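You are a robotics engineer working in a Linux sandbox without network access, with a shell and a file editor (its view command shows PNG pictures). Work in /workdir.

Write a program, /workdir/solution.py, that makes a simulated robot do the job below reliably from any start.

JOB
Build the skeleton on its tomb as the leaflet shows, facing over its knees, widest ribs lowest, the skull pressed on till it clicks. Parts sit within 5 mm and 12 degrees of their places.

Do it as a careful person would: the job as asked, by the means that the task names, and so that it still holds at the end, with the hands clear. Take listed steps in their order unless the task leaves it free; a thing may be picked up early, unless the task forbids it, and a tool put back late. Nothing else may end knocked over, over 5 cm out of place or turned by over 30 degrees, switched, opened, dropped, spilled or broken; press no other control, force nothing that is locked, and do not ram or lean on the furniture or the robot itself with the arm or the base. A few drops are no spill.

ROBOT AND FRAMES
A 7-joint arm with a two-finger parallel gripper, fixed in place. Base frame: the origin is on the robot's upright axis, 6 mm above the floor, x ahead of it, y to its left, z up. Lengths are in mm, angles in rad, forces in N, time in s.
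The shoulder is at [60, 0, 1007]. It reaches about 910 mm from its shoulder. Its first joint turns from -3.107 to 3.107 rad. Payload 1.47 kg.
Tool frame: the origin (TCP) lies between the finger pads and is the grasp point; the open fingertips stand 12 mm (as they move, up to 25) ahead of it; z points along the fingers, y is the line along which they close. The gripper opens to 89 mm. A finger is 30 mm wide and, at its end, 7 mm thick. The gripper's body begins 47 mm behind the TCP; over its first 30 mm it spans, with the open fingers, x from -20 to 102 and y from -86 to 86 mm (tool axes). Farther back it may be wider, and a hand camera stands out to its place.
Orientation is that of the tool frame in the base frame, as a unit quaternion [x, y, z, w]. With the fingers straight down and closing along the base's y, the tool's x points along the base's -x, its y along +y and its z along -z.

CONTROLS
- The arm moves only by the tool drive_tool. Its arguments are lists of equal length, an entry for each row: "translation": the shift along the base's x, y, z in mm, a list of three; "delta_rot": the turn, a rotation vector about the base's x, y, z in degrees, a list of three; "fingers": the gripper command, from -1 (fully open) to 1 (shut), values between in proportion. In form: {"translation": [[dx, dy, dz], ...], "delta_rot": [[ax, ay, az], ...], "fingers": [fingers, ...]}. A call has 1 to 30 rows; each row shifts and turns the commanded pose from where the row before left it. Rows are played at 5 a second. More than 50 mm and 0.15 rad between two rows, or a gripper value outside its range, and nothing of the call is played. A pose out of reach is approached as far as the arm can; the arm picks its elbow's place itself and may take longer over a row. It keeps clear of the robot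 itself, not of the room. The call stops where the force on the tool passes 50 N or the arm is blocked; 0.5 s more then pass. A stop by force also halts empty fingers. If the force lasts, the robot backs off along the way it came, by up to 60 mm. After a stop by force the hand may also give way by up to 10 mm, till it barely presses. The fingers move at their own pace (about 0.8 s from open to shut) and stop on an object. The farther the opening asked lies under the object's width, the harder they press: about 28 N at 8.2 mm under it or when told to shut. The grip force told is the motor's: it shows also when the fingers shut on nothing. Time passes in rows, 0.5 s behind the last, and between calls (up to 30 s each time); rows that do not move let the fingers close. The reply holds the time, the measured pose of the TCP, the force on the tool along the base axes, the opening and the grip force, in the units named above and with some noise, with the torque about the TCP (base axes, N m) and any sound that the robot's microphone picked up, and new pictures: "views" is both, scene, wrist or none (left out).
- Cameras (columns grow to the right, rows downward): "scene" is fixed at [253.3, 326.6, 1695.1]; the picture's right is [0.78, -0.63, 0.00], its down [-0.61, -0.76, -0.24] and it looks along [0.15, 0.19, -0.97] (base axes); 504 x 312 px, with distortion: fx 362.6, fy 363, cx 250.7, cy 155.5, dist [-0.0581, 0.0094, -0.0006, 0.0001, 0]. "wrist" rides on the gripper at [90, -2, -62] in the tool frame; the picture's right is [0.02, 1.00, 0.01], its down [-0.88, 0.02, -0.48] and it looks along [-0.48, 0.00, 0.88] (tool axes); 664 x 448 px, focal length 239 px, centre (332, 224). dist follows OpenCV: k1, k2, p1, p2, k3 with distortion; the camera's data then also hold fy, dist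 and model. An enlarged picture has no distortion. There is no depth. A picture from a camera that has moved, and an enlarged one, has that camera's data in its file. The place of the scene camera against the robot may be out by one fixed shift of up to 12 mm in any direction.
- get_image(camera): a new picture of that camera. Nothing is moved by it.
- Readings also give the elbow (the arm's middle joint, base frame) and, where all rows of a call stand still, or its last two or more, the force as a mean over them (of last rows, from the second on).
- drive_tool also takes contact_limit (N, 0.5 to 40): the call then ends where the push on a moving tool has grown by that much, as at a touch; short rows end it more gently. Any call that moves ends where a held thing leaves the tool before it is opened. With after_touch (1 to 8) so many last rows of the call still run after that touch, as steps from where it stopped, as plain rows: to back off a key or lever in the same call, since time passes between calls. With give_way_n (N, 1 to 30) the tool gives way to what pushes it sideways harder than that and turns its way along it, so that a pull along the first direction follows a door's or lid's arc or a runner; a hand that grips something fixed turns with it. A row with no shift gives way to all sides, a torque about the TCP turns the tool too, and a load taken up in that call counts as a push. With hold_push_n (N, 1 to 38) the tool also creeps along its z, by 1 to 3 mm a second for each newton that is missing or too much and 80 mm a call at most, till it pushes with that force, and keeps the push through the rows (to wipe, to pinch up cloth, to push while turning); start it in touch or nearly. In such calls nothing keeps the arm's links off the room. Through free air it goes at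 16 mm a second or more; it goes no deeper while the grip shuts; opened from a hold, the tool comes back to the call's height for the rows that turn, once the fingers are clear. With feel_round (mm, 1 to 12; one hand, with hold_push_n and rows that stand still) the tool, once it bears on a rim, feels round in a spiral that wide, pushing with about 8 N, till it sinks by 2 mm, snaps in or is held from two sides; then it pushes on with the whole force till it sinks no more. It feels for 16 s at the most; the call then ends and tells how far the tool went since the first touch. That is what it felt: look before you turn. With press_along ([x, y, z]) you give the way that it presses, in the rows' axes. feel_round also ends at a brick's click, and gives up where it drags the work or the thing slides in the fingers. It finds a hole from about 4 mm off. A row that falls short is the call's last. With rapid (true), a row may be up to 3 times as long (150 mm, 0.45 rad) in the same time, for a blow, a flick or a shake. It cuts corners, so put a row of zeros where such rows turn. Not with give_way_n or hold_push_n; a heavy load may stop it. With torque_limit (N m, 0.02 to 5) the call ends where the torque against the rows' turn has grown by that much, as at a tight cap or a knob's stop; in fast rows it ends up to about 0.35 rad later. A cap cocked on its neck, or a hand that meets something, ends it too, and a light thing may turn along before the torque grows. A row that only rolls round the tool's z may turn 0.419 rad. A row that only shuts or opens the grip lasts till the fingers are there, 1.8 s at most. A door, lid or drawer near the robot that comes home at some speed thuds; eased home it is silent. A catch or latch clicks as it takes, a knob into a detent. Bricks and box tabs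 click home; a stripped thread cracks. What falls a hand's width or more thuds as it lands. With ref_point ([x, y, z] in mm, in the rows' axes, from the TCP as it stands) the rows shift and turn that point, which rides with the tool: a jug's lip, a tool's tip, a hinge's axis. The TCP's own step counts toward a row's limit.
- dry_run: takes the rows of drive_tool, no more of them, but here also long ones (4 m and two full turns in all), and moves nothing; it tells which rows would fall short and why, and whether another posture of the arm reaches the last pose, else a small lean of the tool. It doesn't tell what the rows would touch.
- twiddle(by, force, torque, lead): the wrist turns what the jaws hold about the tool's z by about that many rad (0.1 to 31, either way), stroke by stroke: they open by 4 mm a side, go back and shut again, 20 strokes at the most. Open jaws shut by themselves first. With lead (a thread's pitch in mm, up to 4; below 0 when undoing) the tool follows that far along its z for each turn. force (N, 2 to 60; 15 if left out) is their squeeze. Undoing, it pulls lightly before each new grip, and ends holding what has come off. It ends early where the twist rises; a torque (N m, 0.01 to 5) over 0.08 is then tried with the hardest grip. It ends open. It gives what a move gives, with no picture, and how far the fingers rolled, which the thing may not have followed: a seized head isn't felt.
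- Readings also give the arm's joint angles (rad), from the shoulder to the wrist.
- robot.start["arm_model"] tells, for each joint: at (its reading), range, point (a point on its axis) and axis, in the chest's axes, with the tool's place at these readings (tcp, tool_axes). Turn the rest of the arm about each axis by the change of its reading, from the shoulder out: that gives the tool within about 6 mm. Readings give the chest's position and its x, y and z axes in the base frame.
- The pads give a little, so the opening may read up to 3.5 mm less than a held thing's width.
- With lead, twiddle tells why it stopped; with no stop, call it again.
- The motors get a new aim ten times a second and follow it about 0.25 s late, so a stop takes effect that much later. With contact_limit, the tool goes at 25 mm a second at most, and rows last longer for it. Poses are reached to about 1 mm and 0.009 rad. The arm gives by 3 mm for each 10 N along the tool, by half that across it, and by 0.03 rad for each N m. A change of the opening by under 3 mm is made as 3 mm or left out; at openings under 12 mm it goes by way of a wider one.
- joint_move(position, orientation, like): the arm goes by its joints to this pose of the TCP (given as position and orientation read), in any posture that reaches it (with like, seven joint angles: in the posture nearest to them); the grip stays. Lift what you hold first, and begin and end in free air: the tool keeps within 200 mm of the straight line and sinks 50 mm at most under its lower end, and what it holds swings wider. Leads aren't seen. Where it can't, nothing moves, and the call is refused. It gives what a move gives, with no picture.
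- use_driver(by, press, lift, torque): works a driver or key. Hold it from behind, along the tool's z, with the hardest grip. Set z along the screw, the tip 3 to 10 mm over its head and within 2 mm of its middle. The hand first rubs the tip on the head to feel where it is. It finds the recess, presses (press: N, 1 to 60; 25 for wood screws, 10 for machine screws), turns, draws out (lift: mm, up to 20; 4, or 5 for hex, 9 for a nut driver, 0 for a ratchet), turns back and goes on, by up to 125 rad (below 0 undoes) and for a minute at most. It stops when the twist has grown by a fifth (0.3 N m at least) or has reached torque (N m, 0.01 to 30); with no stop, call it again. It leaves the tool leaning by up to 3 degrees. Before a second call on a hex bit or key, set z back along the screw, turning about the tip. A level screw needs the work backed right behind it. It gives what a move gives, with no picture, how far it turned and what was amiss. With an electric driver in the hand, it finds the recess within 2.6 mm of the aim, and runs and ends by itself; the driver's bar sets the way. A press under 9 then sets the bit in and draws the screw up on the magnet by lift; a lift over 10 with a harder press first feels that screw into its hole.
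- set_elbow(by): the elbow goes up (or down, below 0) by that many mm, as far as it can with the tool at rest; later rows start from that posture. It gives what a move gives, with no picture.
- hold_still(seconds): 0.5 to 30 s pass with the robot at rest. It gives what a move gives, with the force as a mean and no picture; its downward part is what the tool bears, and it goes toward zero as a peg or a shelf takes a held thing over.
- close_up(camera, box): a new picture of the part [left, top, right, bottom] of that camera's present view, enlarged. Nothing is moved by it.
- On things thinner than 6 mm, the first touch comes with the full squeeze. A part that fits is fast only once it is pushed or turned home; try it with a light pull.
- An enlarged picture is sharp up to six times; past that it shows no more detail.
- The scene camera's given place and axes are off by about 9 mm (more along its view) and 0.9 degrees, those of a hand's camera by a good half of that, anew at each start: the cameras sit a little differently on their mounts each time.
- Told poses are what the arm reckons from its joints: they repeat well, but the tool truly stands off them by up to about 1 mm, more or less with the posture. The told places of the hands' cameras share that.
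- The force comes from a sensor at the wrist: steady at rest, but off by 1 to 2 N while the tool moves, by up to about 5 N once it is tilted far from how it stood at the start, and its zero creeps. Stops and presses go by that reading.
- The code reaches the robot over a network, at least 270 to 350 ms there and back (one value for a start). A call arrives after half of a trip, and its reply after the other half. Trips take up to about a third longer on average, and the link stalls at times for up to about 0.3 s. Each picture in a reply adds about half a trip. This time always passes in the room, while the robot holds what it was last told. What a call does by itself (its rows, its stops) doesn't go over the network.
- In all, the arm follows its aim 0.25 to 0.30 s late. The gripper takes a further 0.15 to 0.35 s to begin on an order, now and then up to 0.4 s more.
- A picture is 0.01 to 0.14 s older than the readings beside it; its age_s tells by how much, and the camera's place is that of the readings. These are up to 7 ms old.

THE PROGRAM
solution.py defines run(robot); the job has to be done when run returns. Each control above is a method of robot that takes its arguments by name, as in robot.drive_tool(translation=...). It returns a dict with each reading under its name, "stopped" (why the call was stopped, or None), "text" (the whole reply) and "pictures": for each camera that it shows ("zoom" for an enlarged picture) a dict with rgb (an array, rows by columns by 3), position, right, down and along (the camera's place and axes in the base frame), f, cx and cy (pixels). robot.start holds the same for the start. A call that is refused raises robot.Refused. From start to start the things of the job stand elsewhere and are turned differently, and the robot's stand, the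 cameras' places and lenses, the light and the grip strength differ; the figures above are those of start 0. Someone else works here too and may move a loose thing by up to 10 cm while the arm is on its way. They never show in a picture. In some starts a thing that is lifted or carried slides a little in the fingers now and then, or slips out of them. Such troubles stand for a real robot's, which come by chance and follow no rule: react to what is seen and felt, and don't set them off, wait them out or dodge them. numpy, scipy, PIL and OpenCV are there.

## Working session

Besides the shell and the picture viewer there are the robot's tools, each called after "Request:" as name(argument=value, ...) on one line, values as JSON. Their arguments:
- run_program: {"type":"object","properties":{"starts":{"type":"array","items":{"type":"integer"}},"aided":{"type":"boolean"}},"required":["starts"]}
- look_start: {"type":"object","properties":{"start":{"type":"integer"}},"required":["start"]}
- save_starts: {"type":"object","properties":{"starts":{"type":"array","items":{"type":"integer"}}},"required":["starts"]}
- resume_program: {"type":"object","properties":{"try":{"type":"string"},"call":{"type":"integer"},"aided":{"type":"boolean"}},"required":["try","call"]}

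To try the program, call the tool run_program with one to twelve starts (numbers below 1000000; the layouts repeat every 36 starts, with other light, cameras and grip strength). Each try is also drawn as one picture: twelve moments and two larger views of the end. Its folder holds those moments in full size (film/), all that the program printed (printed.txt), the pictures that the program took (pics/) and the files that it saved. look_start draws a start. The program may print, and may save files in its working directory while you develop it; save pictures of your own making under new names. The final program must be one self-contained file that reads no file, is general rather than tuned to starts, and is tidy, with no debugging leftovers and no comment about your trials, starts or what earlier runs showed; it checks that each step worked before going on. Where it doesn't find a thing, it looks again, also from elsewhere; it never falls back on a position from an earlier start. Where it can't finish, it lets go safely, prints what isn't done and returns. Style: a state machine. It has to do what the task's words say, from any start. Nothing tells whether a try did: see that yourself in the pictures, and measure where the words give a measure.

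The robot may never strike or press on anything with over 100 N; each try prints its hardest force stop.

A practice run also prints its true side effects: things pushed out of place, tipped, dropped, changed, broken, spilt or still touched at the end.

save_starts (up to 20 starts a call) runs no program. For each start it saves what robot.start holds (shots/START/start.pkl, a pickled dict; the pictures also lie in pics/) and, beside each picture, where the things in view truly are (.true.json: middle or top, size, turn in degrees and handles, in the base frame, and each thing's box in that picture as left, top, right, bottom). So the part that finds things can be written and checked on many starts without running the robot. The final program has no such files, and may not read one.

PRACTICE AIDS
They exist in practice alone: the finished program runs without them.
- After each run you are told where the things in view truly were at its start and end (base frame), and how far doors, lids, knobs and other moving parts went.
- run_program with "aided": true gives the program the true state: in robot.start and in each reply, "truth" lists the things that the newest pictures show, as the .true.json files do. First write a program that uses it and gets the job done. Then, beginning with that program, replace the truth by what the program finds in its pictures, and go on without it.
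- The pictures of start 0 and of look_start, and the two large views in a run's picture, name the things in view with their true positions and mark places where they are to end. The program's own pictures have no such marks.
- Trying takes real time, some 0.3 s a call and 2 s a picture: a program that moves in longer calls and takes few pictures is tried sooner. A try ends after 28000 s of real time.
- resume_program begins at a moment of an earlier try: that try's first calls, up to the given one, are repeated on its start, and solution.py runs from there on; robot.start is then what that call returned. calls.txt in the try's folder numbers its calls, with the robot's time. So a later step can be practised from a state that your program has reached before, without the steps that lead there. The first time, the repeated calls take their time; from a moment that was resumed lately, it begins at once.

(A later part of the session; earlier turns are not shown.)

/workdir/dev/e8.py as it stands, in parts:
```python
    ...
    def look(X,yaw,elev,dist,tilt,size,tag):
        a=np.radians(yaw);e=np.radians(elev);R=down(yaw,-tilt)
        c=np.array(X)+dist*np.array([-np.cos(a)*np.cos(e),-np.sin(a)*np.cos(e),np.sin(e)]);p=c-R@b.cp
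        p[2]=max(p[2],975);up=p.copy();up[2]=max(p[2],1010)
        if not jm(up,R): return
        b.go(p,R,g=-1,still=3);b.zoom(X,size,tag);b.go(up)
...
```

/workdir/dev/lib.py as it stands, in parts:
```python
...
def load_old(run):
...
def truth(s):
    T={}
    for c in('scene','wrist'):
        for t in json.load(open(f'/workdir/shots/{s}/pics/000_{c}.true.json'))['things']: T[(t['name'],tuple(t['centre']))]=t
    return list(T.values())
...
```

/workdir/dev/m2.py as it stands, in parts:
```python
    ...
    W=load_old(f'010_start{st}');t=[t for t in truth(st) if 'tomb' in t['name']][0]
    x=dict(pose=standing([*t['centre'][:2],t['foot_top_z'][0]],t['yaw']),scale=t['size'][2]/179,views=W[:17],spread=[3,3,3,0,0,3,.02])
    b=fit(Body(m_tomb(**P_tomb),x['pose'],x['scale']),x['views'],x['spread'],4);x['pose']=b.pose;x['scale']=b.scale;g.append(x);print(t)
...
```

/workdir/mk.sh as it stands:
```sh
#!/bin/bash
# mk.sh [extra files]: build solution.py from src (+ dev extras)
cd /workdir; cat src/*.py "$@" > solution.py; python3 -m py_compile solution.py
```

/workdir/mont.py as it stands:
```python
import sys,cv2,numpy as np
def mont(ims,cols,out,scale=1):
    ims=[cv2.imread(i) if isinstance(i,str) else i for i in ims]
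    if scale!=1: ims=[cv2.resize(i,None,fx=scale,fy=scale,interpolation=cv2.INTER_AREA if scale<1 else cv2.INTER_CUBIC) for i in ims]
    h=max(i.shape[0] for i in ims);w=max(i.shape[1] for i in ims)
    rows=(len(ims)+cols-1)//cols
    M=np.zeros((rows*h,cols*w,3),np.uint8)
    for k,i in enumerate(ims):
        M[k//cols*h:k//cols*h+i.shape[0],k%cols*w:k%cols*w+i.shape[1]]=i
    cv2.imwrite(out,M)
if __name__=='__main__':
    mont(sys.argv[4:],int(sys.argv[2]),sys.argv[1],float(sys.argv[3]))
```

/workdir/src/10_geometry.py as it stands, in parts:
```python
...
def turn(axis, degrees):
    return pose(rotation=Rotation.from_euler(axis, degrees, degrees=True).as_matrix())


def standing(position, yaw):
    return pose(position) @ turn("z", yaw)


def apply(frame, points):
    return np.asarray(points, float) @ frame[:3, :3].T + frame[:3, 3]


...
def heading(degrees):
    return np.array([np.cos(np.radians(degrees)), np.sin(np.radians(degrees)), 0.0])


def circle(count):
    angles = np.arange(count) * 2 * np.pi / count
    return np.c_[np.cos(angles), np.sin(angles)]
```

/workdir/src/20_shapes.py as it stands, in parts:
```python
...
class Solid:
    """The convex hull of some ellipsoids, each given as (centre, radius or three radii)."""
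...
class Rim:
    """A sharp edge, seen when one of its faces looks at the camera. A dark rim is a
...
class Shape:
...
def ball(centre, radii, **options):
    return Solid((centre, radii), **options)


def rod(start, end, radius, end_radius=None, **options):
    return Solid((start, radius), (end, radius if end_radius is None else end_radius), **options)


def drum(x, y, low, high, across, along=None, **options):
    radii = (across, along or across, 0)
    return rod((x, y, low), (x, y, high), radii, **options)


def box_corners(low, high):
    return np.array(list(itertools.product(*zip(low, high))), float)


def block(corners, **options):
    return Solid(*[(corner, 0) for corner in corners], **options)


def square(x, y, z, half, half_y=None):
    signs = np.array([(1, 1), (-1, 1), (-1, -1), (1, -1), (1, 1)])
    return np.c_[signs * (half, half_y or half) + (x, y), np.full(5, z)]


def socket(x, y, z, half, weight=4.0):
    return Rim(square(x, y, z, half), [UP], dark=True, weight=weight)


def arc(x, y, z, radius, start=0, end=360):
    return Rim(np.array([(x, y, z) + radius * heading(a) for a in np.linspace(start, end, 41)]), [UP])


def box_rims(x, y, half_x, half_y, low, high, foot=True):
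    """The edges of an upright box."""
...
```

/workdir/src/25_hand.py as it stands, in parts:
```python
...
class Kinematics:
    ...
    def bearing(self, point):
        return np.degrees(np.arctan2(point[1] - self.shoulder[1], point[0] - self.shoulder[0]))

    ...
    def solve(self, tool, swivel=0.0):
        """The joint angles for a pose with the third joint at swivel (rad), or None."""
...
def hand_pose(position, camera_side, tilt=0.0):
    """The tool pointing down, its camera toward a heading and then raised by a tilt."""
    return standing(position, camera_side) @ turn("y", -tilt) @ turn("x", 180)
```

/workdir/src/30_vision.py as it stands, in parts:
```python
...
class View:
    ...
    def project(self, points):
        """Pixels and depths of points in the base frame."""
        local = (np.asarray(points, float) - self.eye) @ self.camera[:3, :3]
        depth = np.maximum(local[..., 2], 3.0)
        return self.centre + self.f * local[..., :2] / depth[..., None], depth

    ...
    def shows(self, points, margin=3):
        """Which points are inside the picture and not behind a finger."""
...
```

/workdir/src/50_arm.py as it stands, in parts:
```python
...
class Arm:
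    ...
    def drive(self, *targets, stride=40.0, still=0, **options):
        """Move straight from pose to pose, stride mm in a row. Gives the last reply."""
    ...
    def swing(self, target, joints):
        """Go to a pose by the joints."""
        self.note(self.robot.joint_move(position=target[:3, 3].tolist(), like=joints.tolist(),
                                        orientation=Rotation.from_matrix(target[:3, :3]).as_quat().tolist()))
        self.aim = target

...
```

```bash
cd /workdir && python3 - <<'EOF'
import sys;sys.path.insert(0,'dev')
from lib import *
for s in (0,36,72,8,44,80,5,41,3605):
    T=truth(s);print(s,[(t['name'][:5],t['centre'],t['yaw'],t['size'][0]) for t in T if t['name'] in('stone tomb','skull')],set(t['tilt'] for t in T))
EOF
cat > src/22_kit.py <<'EOF'
# ---------------------------------------------------------------- the kit
# Shapes are at the kit's nominal size; its scale is measured at each start. The origin of
# a bone is where its hole or peg meets its seat, z is up and the front is toward -y.

TOP = 70.0
POST = np.array([0.0, 14.0, 179.0])
PEG_LENGTH = 14.0


def tomb_shape():
    foot, neck, tip = square(0, 14, TOP, 3.5), square(0, 14, POST[2] - 3.8, 3.5), square(*POST, 1.8)
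    rims = box_rims(0, 0, 60, 40, 0, TOP) + [socket(x, -14, TOP, 3.2) for x in (21, -21)]
    rims += [Rim(np.array([foot[k], neck[k]]), [heading(90 * k), heading(90 * k + 90)]) for k in range(4)]
    return Shape([block(box_corners((-60, -40, 0), (60, 40, TOP)), traced=False),
                  block(np.r_[foot, neck, tip], traced=False)], rims + [Rim(tip, [UP], weight=3.0)])


def holder_shape():
    return Shape([block(box_corners((-45, -62.5, 0), (45, 62.5, TOP)), traced=False)],
                 box_rims(0, 0, 45, 62.5, 0, TOP))


def peg():
    return block(np.r_[square(0, 0, 2, 3.0), square(0, 0, 2 - PEG_LENGTH, 3.0), square(0, 0, -PEG_LENGTH, 2.3)])


def leg_shape():
    shin = [((side * x, -50, z), 2.9) for side in (1, -1) for x, z in ((2.3, 7), (3.4, -25), (2.3, -57))]
    return Shape([peg(), ball((0, 0, 7.3), 8.1), rod((0, 0, 7.3), (0, -48, 7.3), 5.9),
                  rod((2.4, -50, 7.3), (-2.4, -50, 7.3), 6.0), Solid(*shin), ball((0, -52, -57), 5.6),
                  Solid(((0, -54, -58), (3, 2.5, 2.5)), ((5, -73, -61), 2), ((-5, -73, -61), 2))])


def arm_shape():
    palm = np.array([37.7, 0, 45.8])
    digits = [rod(palm, palm + length * heading(angle)[[1, 2, 0]], 1.6)
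              for angle, length in ((-45, 11), (-18, 16.5), (0, 16.5), (18, 16.5), (45, 11))]
    return Shape([peg(), ball((0, 0, 7.4), 7.6), rod((0, 0, 7.4), (30.3, 0, 11), 5.05), ball((30.3, 0, 11), 6.9),
                  rod((30.3, 0, 12), (37.9, 0, 42.7), (6.8, 4.6, 3)), ball(palm, (7.7, 5.4, 7.1))] + digits)


def pelvis_shape():
    solids = [drum(0, 0, 0, 20, 10.3)]
    for side in (1, -1):
        solids += [Solid(((side * 16.8, 0, 20), (11, 5.7, 0)), ((side * 16.4, 0, 14.6), (11.5, 7.2, 4)),
                         ((side * 14, 0, 8), (8, 5, 2))), ball((side * 11.4, 0, 4.5), (7.7, 10.7, 4.5))]
    return Shape(solids, bore(0, 20, 3.75) + [arc(0, 0, 20, 10.4, 35, 145), arc(0, 0, 20, 10.4, 215, 325)])


def vertebra_shape():
    flanges = [Solid(((0, 0, z), (9.2, 9.2, 0)), ((0, 0, z + 1.5), (10.3, 10.3, 0)), ((0, 0, z + 3), (9.2, 9.2, 0)))
               for z in (0, 8)]
    return Shape(flanges + [drum(0, 0, 0, 11, 8)], bore(0, 11, 3.75) + [arc(0, 0, 11, 9.2)])


def rib_shape(half_width, half_depth):
    ring = circle(20) * (half_width, half_depth) - (0, half_depth)
    solids = [rod((*p, z), (*q, z), 2.55) for z in (3, 11) for p, q in zip(ring, np.roll(ring, 1, 0))]
    return Shape(solids + [drum(0, 0, 0, 14, 8.75), drum(0, -2 * half_depth, 0, 14, 4.75, 3.7)],
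                 bore(0, 14, 3.75) + [arc(0, 0, 14, 8.75)])


def shoulder_shape():
    solids = [drum(0, 0, 0, 13, 8.75)]
    rims = bore(0, 13, 3.75) + [arc(0, 0, 13, 8.75, 40, 140), arc(0, 0, 13, 8.75, 220, 320)]
    for side, outward in ((1, 0), (-1, 180)):
        solids += [drum(side * 34, 0, 0, 13, 8.15), rod((side * 6, 0, 6.5), (side * 28, 0, 6.5), (1, 7, 6.5), (1, 5, 6.4))]
        rims += bore(side * 34, 13, 3.2) + [arc(side * 34, 0, 13, 8.15, outward - 150, outward + 150)]
    return Shape(solids, rims)


def skull_shape():
    solids = [ball((0, -0.4, 27), (20.3, 21.7, 19)), drum(0, 2.5, 0, 14, 9.5),
              Solid(((0, -8.8, 6.6), (13.5, 12.35, 6.6)), ((0, -8.8, 0), (11.5, 11.5, 0)))]
    rims = [dark_oval((0, -20.1, 17.6), (1.9, 2.6), 0, 11), bore(0, 0, 3.75)[1]]
    for side in (1, -1):
        solids.append(ball((side * 12.4, -13.4, 18.1), 6.0))
        rims.append(dark_oval((side * 8.75, -19.1, 27.7), (5.3, 5.8), side * 27, -5))
    return Shape(solids, rims)


EOF
python3 - <<'EOF'
import re
p='/workdir/src/20_shapes.py';s=open(p).read()
s=s.replace('''def arc(x''','''def bore(x, height, half):
    """Both mouths of a square hole that goes right through."""
    return [socket(x, 0, height, half), Rim(square(x, 0, 0, half)[::-1], [-UP], dark=True, weight=4.0)]


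def dark_oval(centre, radii, yaw, pitch):
    frame = standing(centre, yaw) @ turn("x", 90 + pitch)
    loop = np.c_[circle(24) * radii, np.zeros(24)]
    return Rim(apply(frame, np.r_[loop, loop[:1]]), [frame[:3, 2]], dark=True, weight=1.5)


def arc(x''')
open(p,'w').write(s)
EOF
cat > dev/e9.py <<'EOF'
import pickle
SURV=[(0,560,0,30),(-23,540,0,30),(-15,400,-80,10),(3,420,-120,0),(21,420,90,10),(25,560,0,30),(2,400,0,30),(0,520,110,20)]
def run(robot):
    a=Arm(robot);K=a.model;sc=robot.start['pictures']['scene'];L=[]
    X=sc['position']+sc['along']*(sc['position'][2]-740)/-sc['along'][2];a0=(K.bearing(X)+50)/2
    for az,r,d,t in SURV:
        T=hand_pose(K.shoulder*[1,1,0]+r*heading(a0+az)+[0,0,1040],a0+az+d,t)
        a.swing(T,K.solve(T));a.drive(still=2);r=robot.get_image(camera='wrist')
        L.append(dict(tag='cal',pic=r['pictures']['wrist'],p=a.tool[:3,3],R=a.tool[:3,:3],truth=r['truth']))
    seen={}
    for l in L:
        for t in l['truth']: seen[(t['name'],tuple(t['centre']))]=t
    for az in (-10,15):
        T=hand_pose(K.shoulder*[1,1,0]+480*heading(a0+az)+[0,0,1020],a0+az,30);a.swing(T,K.solve(T));a.drive(still=2)
        for t in seen.values():
            if max(t['size'])>100: continue
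            pic=[];v=a.view;a.view=pic.append;a.look([t['centre']],55);a.view=v
            L.append(dict(tag='z',pic=pic[0],p=a.tool[:3,3],R=a.tool[:3,:3],truth=[t]))
    pickle.dump(L,open('log.pkl','wb'))
EOF
./mk.sh dev/e9.py
```

```text
0 [('stone', [404.0, 500.0, 820.0], -55.0, 116.0), ('skull', [337.0, 389.0, 756.0], 44.0, 39.0)] {0, 3}
36 [('stone', [404.0, 500.0, 820.0], -55.0, 116.0), ('skull', [337.0, 389.0, 756.0], 44.0, 39.0)] {0, 3}
72 [('stone', [404.0, 500.0, 820.0], -55.0, 116.0), ('skull', [337.0, 389.0, 756.0], 44.0, 39.0)] {0, 3}
8 [('stone', [351.0, 459.0, 834.0], -135.0, 115.0), ('skull', [99.0, 565.0, 771.0], -17.0, 39.0)] {0, 3}
44 [('stone', [351.0, 459.0, 834.0], -135.0, 115.0), ('skull', [99.0, 565.0, 771.0], -17.0, 39.0)] {0, 3}
80 [('stone', [351.0, 459.0, 834.0], -135.0, 115.0), ('skull', [99.0, 565.0, 771.0], -17.0, 39.0)] {0, 3}
5 [('stone', [510.0, 379.0, 829.0], 101.0, 120.0), ('skull', [161.0, 437.0, 763.0], -74.0, 41.0)] {0, 3}
41 [('stone', [510.0, 379.0, 829.0], 101.0, 120.0), ('skull', [161.0, 437.0, 763.0], -74.0, 41.0)] {0, 3}
3605 [('stone', [510.0, 379.0, 829.0], 101.0, 120.0), ('skull', [161.0, 437.0, 763.0], -74.0, 41.0)] {0, 3}
```

Request:
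run_program(starts=[3,8,12,15,18,23], aided=true)

```text
start 3: the program ran to its end; ended at 65 s after 56 calls; force stops 0; side effects: none; picture: runs/014_start3/film.png
truly, at the start (base frame, mm): stone tomb middle [284.0, 417.0, 825.0], turned -58.0 degrees; pelvis middle [408.0, 513.0, 746.0], turned -96.0 degrees; vertebra middle [477.0, 409.0, 742.0], turned -109.0 degrees; vertebra middle [299.0, 252.0, 742.0], turned 137.0 degrees; wide rib ring middle [528.0, 339.0, 743.0], turned 163.0 degrees; middle rib ring middle [359.0, 538.0, 743.0], turned 35.0 degrees; narrow rib ring middle [180.0, 327.0, 743.0], turned 127.0 degrees; shoulder bone middle [399.0, 283.0, 743.0], turned 172.0 degrees; skeleton leg middle [189.0, 527.0, 781.0], turned -34.0 degrees; skeleton arm middle [249.0, 580.0, 831.0], turned -34.0 degrees; skeleton leg middle [229.0, 501.0, 781.0], turned -34.0 degrees; skeleton arm middle [273.0, 616.0, 831.0], turned -34.0 degrees; skull middle [138.0, 437.0, 759.0], turned -166.0 degrees
truly, at the end (base frame, mm): stone tomb middle [284.0, 417.0, 825.0], turned -58.0 degrees; pelvis middle [408.0, 513.0, 746.0], turned -96.0 degrees; vertebra middle [477.0, 409.0, 742.0], turned -109.0 degrees; vertebra middle [299.0, 252.0, 742.0], turned 137.0 degrees; wide rib ring middle [528.0, 339.0, 743.0], turned 163.0 degrees; middle rib ring middle [359.0, 538.0, 743.0], turned 35.0 degrees; narrow rib ring middle [180.0, 327.0, 743.0], turned 127.0 degrees; shoulder bone middle [399.0, 283.0, 743.0], turned 172.0 degrees; skeleton leg middle [189.0, 527.0, 781.0], turned -34.0 degrees; skeleton arm middle [249.0, 580.0, 831.0], turned -34.0 degrees; skeleton leg middle [229.0, 501.0, 781.0], turned -34.0 degrees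; skeleton arm middle [273.0, 616.0, 831.0], turned -34.0 degrees; skull middle [138.0, 437.0, 759.0], turned -166.0 degrees; limb holder middle [252.0, 577.0, 771.0], turned -34.0 degrees; skeleton leaflet middle [520.0, 620.0, 878.0], turned -41.0 degrees; pumpkin knob middle [164.0, 719.0, 750.0], turned -177.0 degrees

start 8: the program ran to its end; ended at 59 s after 56 calls; force stops 0; side effects: none; picture: runs/014_start8/film.png
truly, at the start (base frame, mm): stone tomb middle [351.0, 459.0, 834.0], turned -135.0 degrees; pelvis middle [432.0, 181.0, 758.0], turned 113.0 degrees; vertebra middle [476.0, 225.0, 754.0], turned 11.0 degrees; vertebra middle [447.0, 245.0, 754.0], turned -65.0 degrees; wide rib ring middle [314.0, 246.0, 755.0], turned 67.0 degrees; middle rib ring middle [403.0, 318.0, 755.0], turned -14.0 degrees; narrow rib ring middle [186.0, 410.0, 755.0], turned -136.0 degrees; shoulder bone middle [501.0, 413.0, 755.0], turned 55.0 degrees; skeleton leg middle [237.0, 524.0, 791.0], turned -20.0 degrees; skeleton arm middle [280.0, 587.0, 840.0], turned -20.0 degrees; skeleton leg middle [281.0, 509.0, 791.0], turned -20.0 degrees; skeleton arm middle [295.0, 627.0, 840.0], turned -20.0 degrees; skull middle [99.0, 565.0, 771.0], turned -17.0 degrees; limb holder middle [284.0, 585.0, 782.0], turned -20.0 degrees; pumpkin knob middle [213.0, 635.0, 763.0], turned 122.0 degrees; battery candle middle [144.0, 720.0, 783.0], turned 90.0 degrees
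truly, at the end (base frame, mm): stone tomb middle [351.0, 459.0, 834.0], turned -135.0 degrees; pelvis middle [432.0, 181.0, 758.0], turned 113.0 degrees; vertebra middle [476.0, 225.0, 754.0], turned 11.0 degrees; vertebra middle [447.0, 245.0, 754.0], turned -65.0 degrees; wide rib ring middle [314.0, 246.0, 755.0], turned 67.0 degrees; middle rib ring middle [403.0, 318.0, 755.0], turned -14.0 degrees; narrow rib ring middle [186.0, 410.0, 755.0], turned -136.0 degrees; shoulder bone middle [501.0, 413.0, 755.0], turned 55.0 degrees; skeleton leg middle [237.0, 524.0, 791.0], turned -20.0 degrees; skeleton arm middle [280.0, 587.0, 840.0], turned -20.0 degrees; skeleton leg middle [281.0, 509.0, 791.0], turned -20.0 degrees; skeleton arm middle [295.0, 627.0, 840.0], turned -20.0 degrees; skull middle [99.0, 565.0, 771.0], turned -17.0 degrees; limb holder middle [284.0, 585.0, 782.0], turned -20.0 degrees; pumpkin knob middle [213.0, 635.0, 763.0], turned 122.0 degrees; battery candle middle [144.0, 720.0, 783.0], turned 90.0 degrees

start 12: the program ran to its end; ended at 59 s after 56 calls; force stops 0; side effects: none; picture: runs/014_start12/film.png
truly, at the start (base frame, mm): stone tomb middle [413.0, 423.0, 833.0], turned 12.0 degrees; pelvis middle [137.0, 451.0, 759.0], turned 28.0 degrees; vertebra middle [379.0, 231.0, 755.0], turned -14.0 degrees; vertebra middle [358.0, 307.0, 755.0], turned -29.0 degrees; wide rib ring middle [533.0, 338.0, 756.0], turned 34.0 degrees; middle rib ring middle [571.0, 440.0, 756.0], turned -40.0 degrees; narrow rib ring middle [477.0, 245.0, 756.0], turned 77.0 degrees; shoulder bone middle [420.0, 142.0, 756.0], turned -122.0 degrees; skeleton leg middle [269.0, 576.0, 792.0], turned -51.0 degrees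; skeleton arm middle [336.0, 606.0, 839.0], turned -51.0 degrees; skeleton leg middle [297.0, 541.0, 792.0], turned -51.0 degrees; skeleton arm middle [369.0, 632.0, 839.0], turned -51.0 degrees; skull middle [264.0, 447.0, 771.0], turned -5.0 degrees
truly, at the end (base frame, mm): stone tomb middle [413.0, 423.0, 833.0], turned 12.0 degrees; pelvis middle [137.0, 451.0, 759.0], turned 28.0 degrees; vertebra middle [358.0, 307.0, 755.0], turned -29.0 degrees; wide rib ring middle [533.0, 338.0, 756.0], turned 34.0 degrees; middle rib ring middle [571.0, 440.0, 756.0], turned -40.0 degrees; narrow rib ring middle [477.0, 245.0, 756.0], turned 77.0 degrees; shoulder bone middle [420.0, 142.0, 756.0], turned -122.0 degrees; skeleton leg middle [269.0, 576.0, 792.0], turned -51.0 degrees; skeleton arm middle [336.0, 606.0, 839.0], turned -51.0 degrees; skeleton leg middle [297.0, 541.0, 792.0], turned -51.0 degrees; skeleton arm middle [369.0, 632.0, 839.0], turned -51.0 degrees; skull middle [264.0, 447.0, 771.0], turned -5.0 degrees; limb holder middle [338.0, 603.0, 783.0], turned -51.0 degrees; pumpkin knob middle [253.0, 681.0, 764.0], turned 164.0 degrees; battery candle middle [189.0, 693.0, 784.0], turned 113.0 degrees; skeleton leaflet middle [616.0, 629.0, 882.0], turned -40.0 degrees

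start 15: the program ran to its end; ended at 56 s after 56 calls; force stops 0; side effects: none; picture: runs/014_start15/film.png
truly, at the start (base frame, mm): stone tomb middle [137.0, 566.0, 820.0], turned -133.0 degrees; pelvis middle [360.0, 273.0, 744.0], turned 37.0 degrees; vertebra middle [141.0, 339.0, 739.0], turned -131.0 degrees; vertebra middle [272.0, 269.0, 739.0], turned 124.0 degrees; wide rib ring middle [514.0, 228.0, 741.0], turned -54.0 degrees; middle rib ring middle [436.0, 153.0, 741.0], turned 167.0 degrees; narrow rib ring middle [320.0, 360.0, 741.0], turned 142.0 degrees; shoulder bone middle [432.0, 236.0, 740.0], turned 162.0 degrees; skeleton leg middle [211.0, 475.0, 777.0], turned -42.0 degrees; skeleton arm middle [275.0, 516.0, 826.0], turned -42.0 degrees; skeleton leg middle [245.0, 444.0, 777.0], turned -42.0 degrees; skeleton arm middle [303.0, 547.0, 826.0], turned -42.0 degrees; skull middle [229.0, 346.0, 756.0], turned 112.0 degrees; limb holder middle [277.0, 513.0, 768.0], turned -42.0 degrees; pumpkin knob middle [220.0, 626.0, 748.0], turned 121.0 degrees
truly, at the end (base frame, mm): stone tomb middle [137.0, 566.0, 820.0], turned -133.0 degrees; pelvis middle [360.0, 273.0, 744.0], turned 37.0 degrees; vertebra middle [141.0, 339.0, 739.0], turned -131.0 degrees; vertebra middle [272.0, 269.0, 739.0], turned 124.0 degrees; wide rib ring middle [514.0, 228.0, 741.0], turned -54.0 degrees; middle rib ring middle [436.0, 153.0, 741.0], turned 167.0 degrees; narrow rib ring middle [320.0, 360.0, 741.0], turned 142.0 degrees; shoulder bone middle [432.0, 236.0, 740.0], turned 162.0 degrees; skeleton leg middle [211.0, 475.0, 777.0], turned -42.0 degrees; skeleton arm middle [275.0, 516.0, 826.0], turned -42.0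 degrees; skeleton leg middle [245.0, 444.0, 777.0], turned -42.0 degrees; skeleton arm middle [303.0, 547.0, 826.0], turned -42.0 degrees; skull middle [229.0, 346.0, 756.0], turned 112.0 degrees; limb holder middle [277.0, 513.0, 768.0], turned -42.0 degrees; pumpkin knob middle [220.0, 626.0, 748.0], turned 121.0 degrees; skeleton leaflet middle [505.0, 576.0, 863.0], turned -37.0 degrees

start 18: the program ran to its end; ended at 66 s after 56 calls; force stops 0; side effects: none; picture: runs/014_start18/film.png
truly, at the start (base frame, mm): stone tomb middle [381.0, 376.0, 836.0], turned -72.0 degrees; pelvis middle [402.0, 515.0, 752.0], turned 67.0 degrees; vertebra middle [462.0, 305.0, 747.0], turned -50.0 degrees; vertebra middle [160.0, 445.0, 747.0], turned -139.0 degrees; wide rib ring middle [266.0, 349.0, 749.0], turned -124.0 degrees; middle rib ring middle [600.0, 333.0, 749.0], turned -164.0 degrees; narrow rib ring middle [213.0, 442.0, 749.0], turned -118.0 degrees; shoulder bone middle [397.0, 195.0, 748.0], turned 45.0 degrees; skeleton leg middle [231.0, 536.0, 789.0], turned -36.0 degrees; skeleton arm middle [295.0, 589.0, 843.0], turned -36.0 degrees; skeleton leg middle [272.0, 506.0, 789.0], turned -36.0 degrees; skeleton arm middle [322.0, 627.0, 843.0], turned -36.0 degrees; skull middle [315.0, 284.0, 766.0], turned 49.0 degrees; limb holder middle [298.0, 586.0, 778.0], turned -36.0 degrees
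truly, at the end (base frame, mm): stone tomb middle [381.0, 376.0, 836.0], turned -72.0 degrees; pelvis middle [402.0, 515.0, 752.0], turned 67.0 degrees; vertebra middle [462.0, 305.0, 747.0], turned -50.0 degrees; vertebra middle [160.0, 445.0, 747.0], turned -139.0 degrees; wide rib ring middle [266.0, 349.0, 749.0], turned -124.0 degrees; middle rib ring middle [600.0, 333.0, 749.0], turned -164.0 degrees; narrow rib ring middle [213.0, 442.0, 749.0], turned -118.0 degrees; shoulder bone middle [397.0, 195.0, 748.0], turned 45.0 degrees; skeleton leg middle [231.0, 536.0, 789.0], turned -36.0 degrees; skeleton arm middle [295.0, 589.0, 843.0], turned -36.0 degrees; skeleton leg middle [272.0, 506.0, 789.0], turned -36.0 degrees; skeleton arm middle [322.0, 627.0, 843.0], turned -36.0 degrees; skull middle [315.0, 284.0, 766.0], turned 49.0 degrees; limb holder middle [298.0, 586.0, 778.0], turned -36.0 degrees; pumpkin knob middle [188.0, 662.0, 756.0], turned 96.0 degrees; skeleton leaflet middle [566.0, 613.0, 870.0], turned -47.0 degrees

start 23: the program ran to its end; ended at 63 s after 56 calls; force stops 0; side effects: none; picture: runs/014_start23/film.png
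truly, at the start (base frame, mm): stone tomb middle [210.0, 434.0, 831.0], turned -37.0 degrees; pelvis middle [253.0, 536.0, 756.0], turned -40.0 degrees; vertebra middle [409.0, 228.0, 751.0], turned -139.0 degrees; vertebra middle [162.0, 534.0, 751.0], turned -151.0 degrees; wide rib ring middle [383.0, 388.0, 753.0], turned 86.0 degrees; middle rib ring middle [251.0, 309.0, 753.0], turned 145.0 degrees; narrow rib ring middle [460.0, 448.0, 753.0], turned 129.0 degrees; shoulder bone middle [323.0, 285.0, 752.0], turned 108.0 degrees; skeleton leg middle [240.0, 655.0, 789.0], turned -70.0 degrees; skeleton arm middle [316.0, 661.0, 837.0], turned -70.0 degrees; skeleton leg middle [255.0, 612.0, 789.0], turned -70.0 degrees; skeleton arm middle [355.0, 675.0, 837.0], turned -70.0 degrees; skull middle [438.0, 362.0, 768.0], turned -28.0 degrees
truly, at the end (base frame, mm): stone tomb middle [210.0, 434.0, 831.0], turned -37.0 degrees; pelvis middle [253.0, 536.0, 756.0], turned -40.0 degrees; vertebra middle [409.0, 228.0, 751.0], turned -139.0 degrees; vertebra middle [162.0, 534.0, 751.0], turned -151.0 degrees; wide rib ring middle [383.0, 388.0, 753.0], turned 86.0 degrees; middle rib ring middle [251.0, 309.0, 753.0], turned 145.0 degrees; narrow rib ring middle [460.0, 448.0, 753.0], turned 129.0 degrees; shoulder bone middle [323.0, 285.0, 752.0], turned 108.0 degrees; skeleton leg middle [240.0, 655.0, 789.0], turned -70.0 degrees; skeleton arm middle [316.0, 661.0, 837.0], turned -70.0 degrees; skeleton leg middle [255.0, 612.0, 789.0], turned -70.0 degrees; skeleton arm middle [355.0, 675.0, 837.0], turned -70.0 degrees; skull middle [438.0, 362.0, 768.0], turned -28.0 degrees; limb holder middle [316.0, 658.0, 779.0], turned -70.0 degrees; pumpkin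 knob middle [200.0, 700.0, 761.0], turned 125.0 degrees; battery candle middle [178.0, 771.0, 782.0], turned 114.0 degrees
```

```bash
cd /workdir && python3 - <<'EOF'
import sys;sys.path.insert(0,'dev')
from lib import *
ims=[]
for s in (3,8,12,15,18,23):
    L=pickle.load(open(f'runs/014_start{s}/log.pkl','rb'))
    ims+=[L[i]['pic']['rgb'][:,:,::-1].copy() for i in (0,3,10,14,31)]
mont(ims,5,'tmp/m.png',.55)
EOF
```

```text
(no output)
```

View /workdir/tmp/m.png

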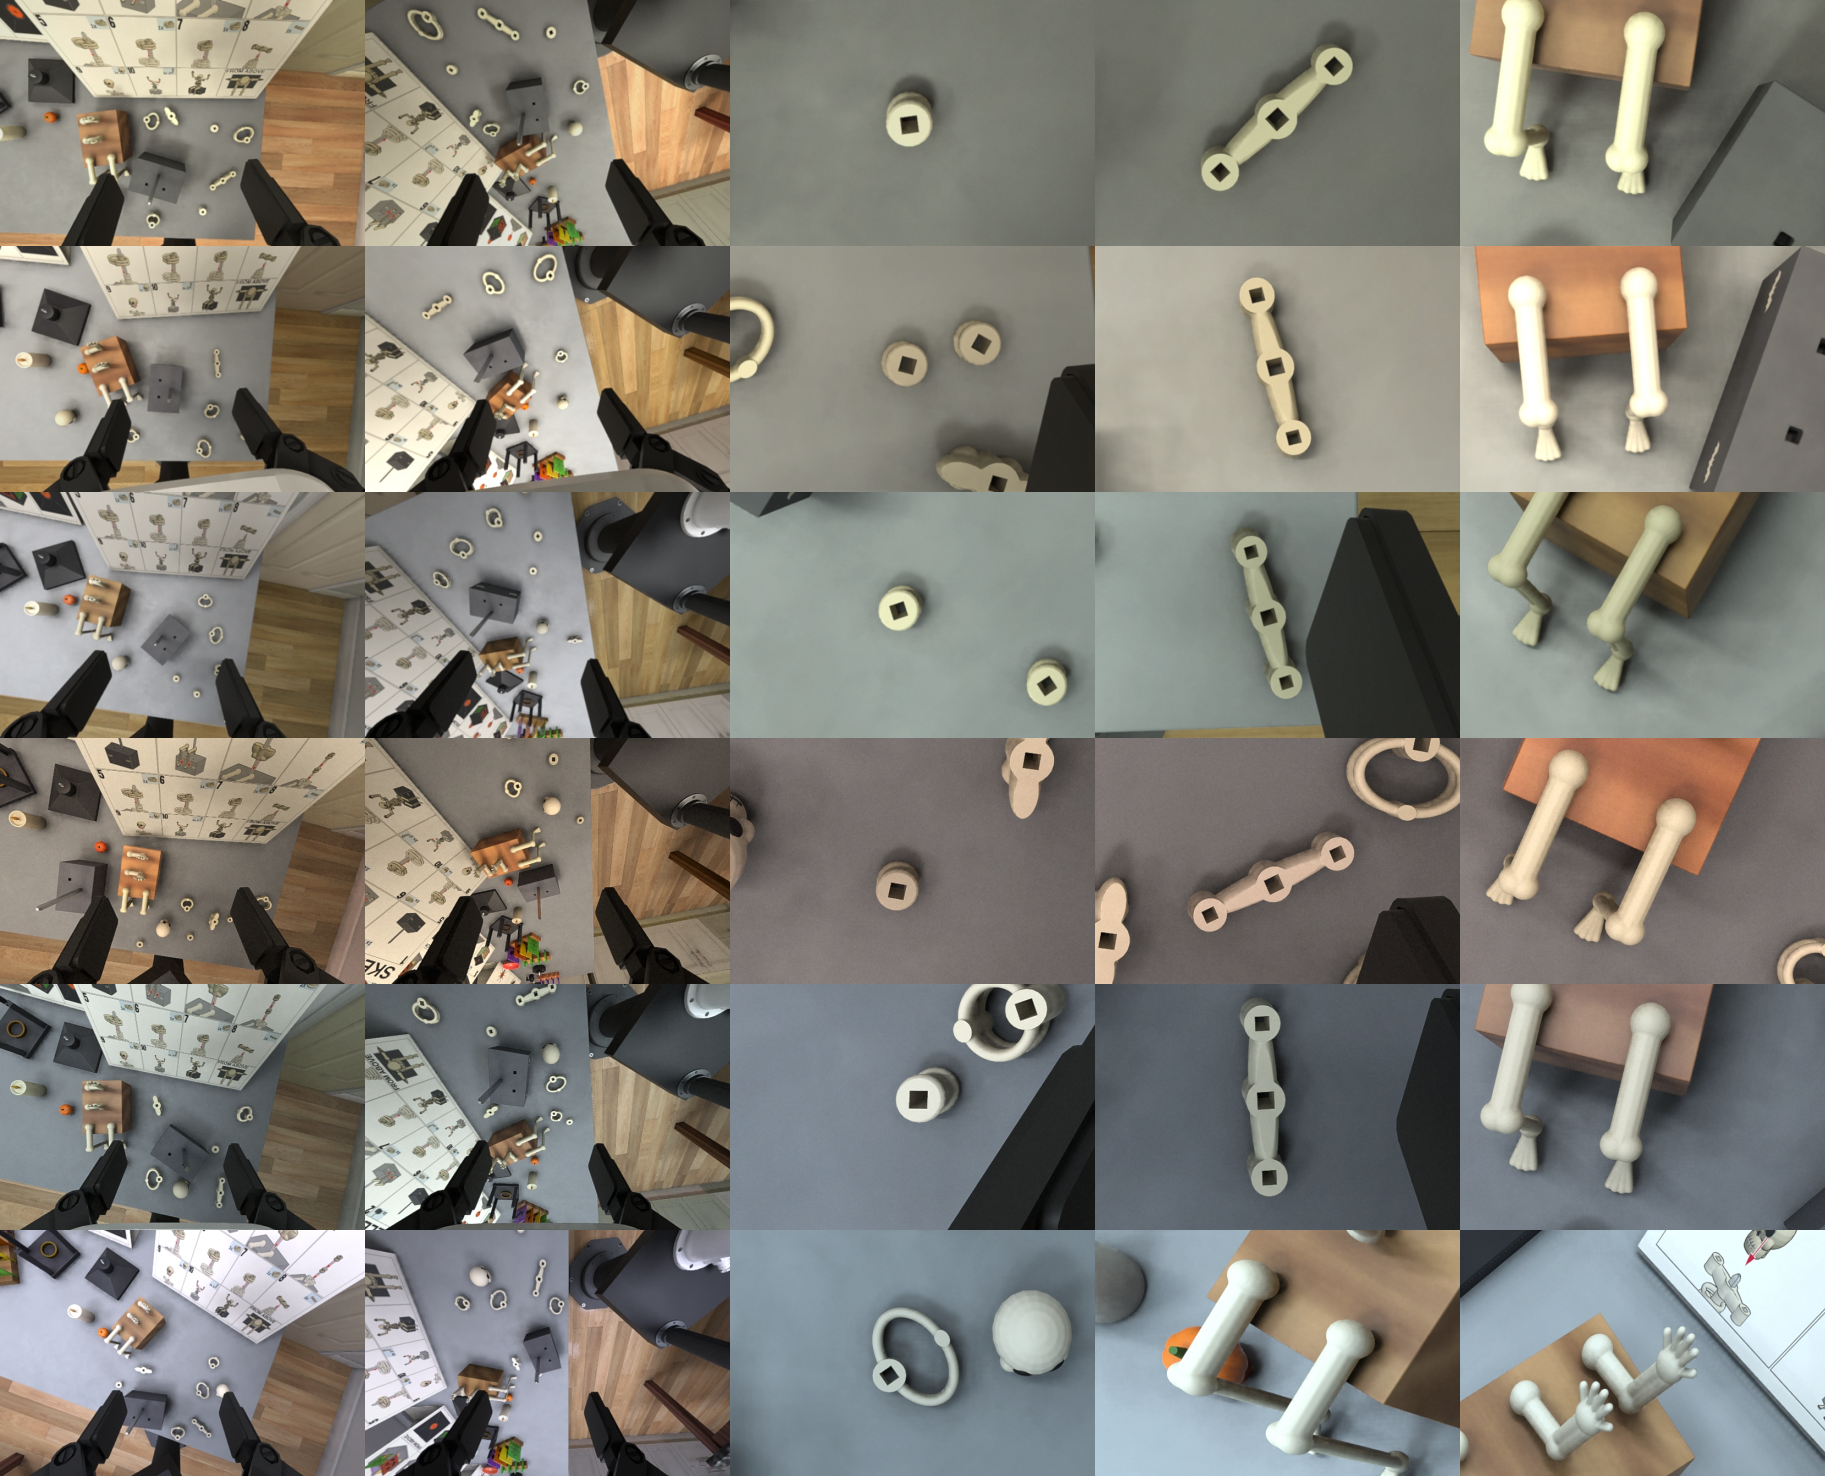

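```bash
cd /workdir && cat > dev/c1.py <<'EOF'
from lib import *
import os
RUNS={0:'010_start0',1:'010_start1',2:'010_start2',**{s:f'014_start{s}' for s in(3,8,12,15,18,23)}}
ims=[]
for s,r in RUNS.items():
    V=[v for v in load_old(r) if v.tag=='cal'];T={t['name']:t for v in V for t in v.truth};z=T['stone tomb']['foot_top_z'][0]
    X,Y=np.meshgrid(np.arange(-60,840,2.),np.arange(0,900,2.));P=np.dstack([X,Y,0*X+z+8]).reshape(-1,3);F=[]
    for v in V:
        l=np.log(cv2.GaussianBlur(v.rgb.astype(np.float32),(0,0),.7)+4);f=np.dstack([l.mean(2),(l[...,0]+l[...,1])/2-l[...,2],l[...,0]-l[...,1]])
        o=cv2.remap(f,v.project(P)[0].reshape(450,450,2).astype(np.float32),None,cv2.INTER_LINEAR);o[~v.shows(P).reshape(450,450)]=np.nan
        m=np.hypot(X-330,Y-400)<170
        F.append(o-np.nanmedian(o[m],0))
    M=np.nanmedian(F,0)
    g=lambda n,dx=0:M[int(T[n]['centre'][1]/2),int((T[n]['centre'][0]+60+dx)/2)]
    print(s,'skull',g('skull'),'vert',g('vertebra',7),'holder',g('limb holder',15),'tomb',g('stone tomb'),'floor',M[50,330],'table sd',np.nanpercentile(M[m],[15,85],0).T.ravel())
    ims.append(np.hstack([np.clip(np.nan_to_num(M[::-1,:,k])*g_+128,0,255) for k,g_ in((0,200),(1,500),(2,500))]).astype(np.uint8)[...,None].repeat(3,2))
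mont(ims[1:],2,'/workdir/tmp/m.png',.7)
EOF
cd dev; python3 -W ignore c1.py
```

```text
0 skull [0.43 0.17 0.04] vert [0.35 0.13 0.05] holder [-0.1   0.38  0.24] tomb [-0.39 -0.01  0.  ] floor [-0.49  0.4   0.22] table sd [-0.44  0.21 -0.01  0.31 -0.01  0.18]
1 skull [0.45 0.14 0.02] vert [0.35 0.11 0.02] holder [0.19 0.39 0.24] tomb [-0.08 -0.01  0.  ] floor [-0.19  0.39  0.19] table sd [-0.17  0.09 -0.01  0.09 -0.01  0.01]
2 skull [0.42 0.22 0.04] vert [0.27 0.15 0.06] holder [-0.29  0.63  0.29] tomb [-0.47 -0.01  0.  ] floor [-0.18 -0.01 -0.01] table sd [-0.22  0.14 -0.01  0.49 -0.01  0.24]
3 skull [0.33 0.16 0.03] vert [ 0.57  0.09 -0.  ] holder [-0.09  0.46  0.31] tomb [-0.2  -0.01 -0.01] floor [0.05 0.42 0.24] table sd [-0.25  0.12 -0.01  0.02 -0.01  0.01]
8 skull [-0.    0.22  0.07] vert [0.1  0.15 0.05] holder [-0.25  0.5   0.35] tomb [-0.33 -0.01  0.02] floor [-0.5   0.56  0.22] table sd [-0.37  0.11 -0.01  0.02 -0.01  0.02]
12 skull [0.   0.15 0.04] vert [0.29 0.16 0.04] holder [-0.34  0.5   0.24] tomb [-0.44 -0.01  0.01] floor [-0.64  0.49  0.16] table sd [-0.44  0.09 -0.    0.01 -0.    0.01]
15 skull [0.51 0.15 0.06] vert [0.36 0.15 0.04] holder [-0.18  0.59  0.37] tomb [-0.14 -0.04  0.02] floor [-0.33  0.33  0.17] table sd [-0.15  0.06 -0.01  0.17 -0.01  0.06]
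18 skull [0.49 0.18 0.06] vert [0.73 0.15 0.06] holder [0.07 0.39 0.27] tomb [-0.2  -0.03  0.01] floor [-0.2   0.38  0.18] table sd [-0.27  0.17 -0.01  0.05 -0.01  0.02]
23 skull [0.33 0.15 0.06] vert [0.47 0.1  0.03] holder [-0.2   0.53  0.29] tomb [-0.5  -0.04  0.02] floor [-0.38  0.4   0.22] table sd [-0.34  0.1  -0.01  0.01 -0.01  0.02]
```

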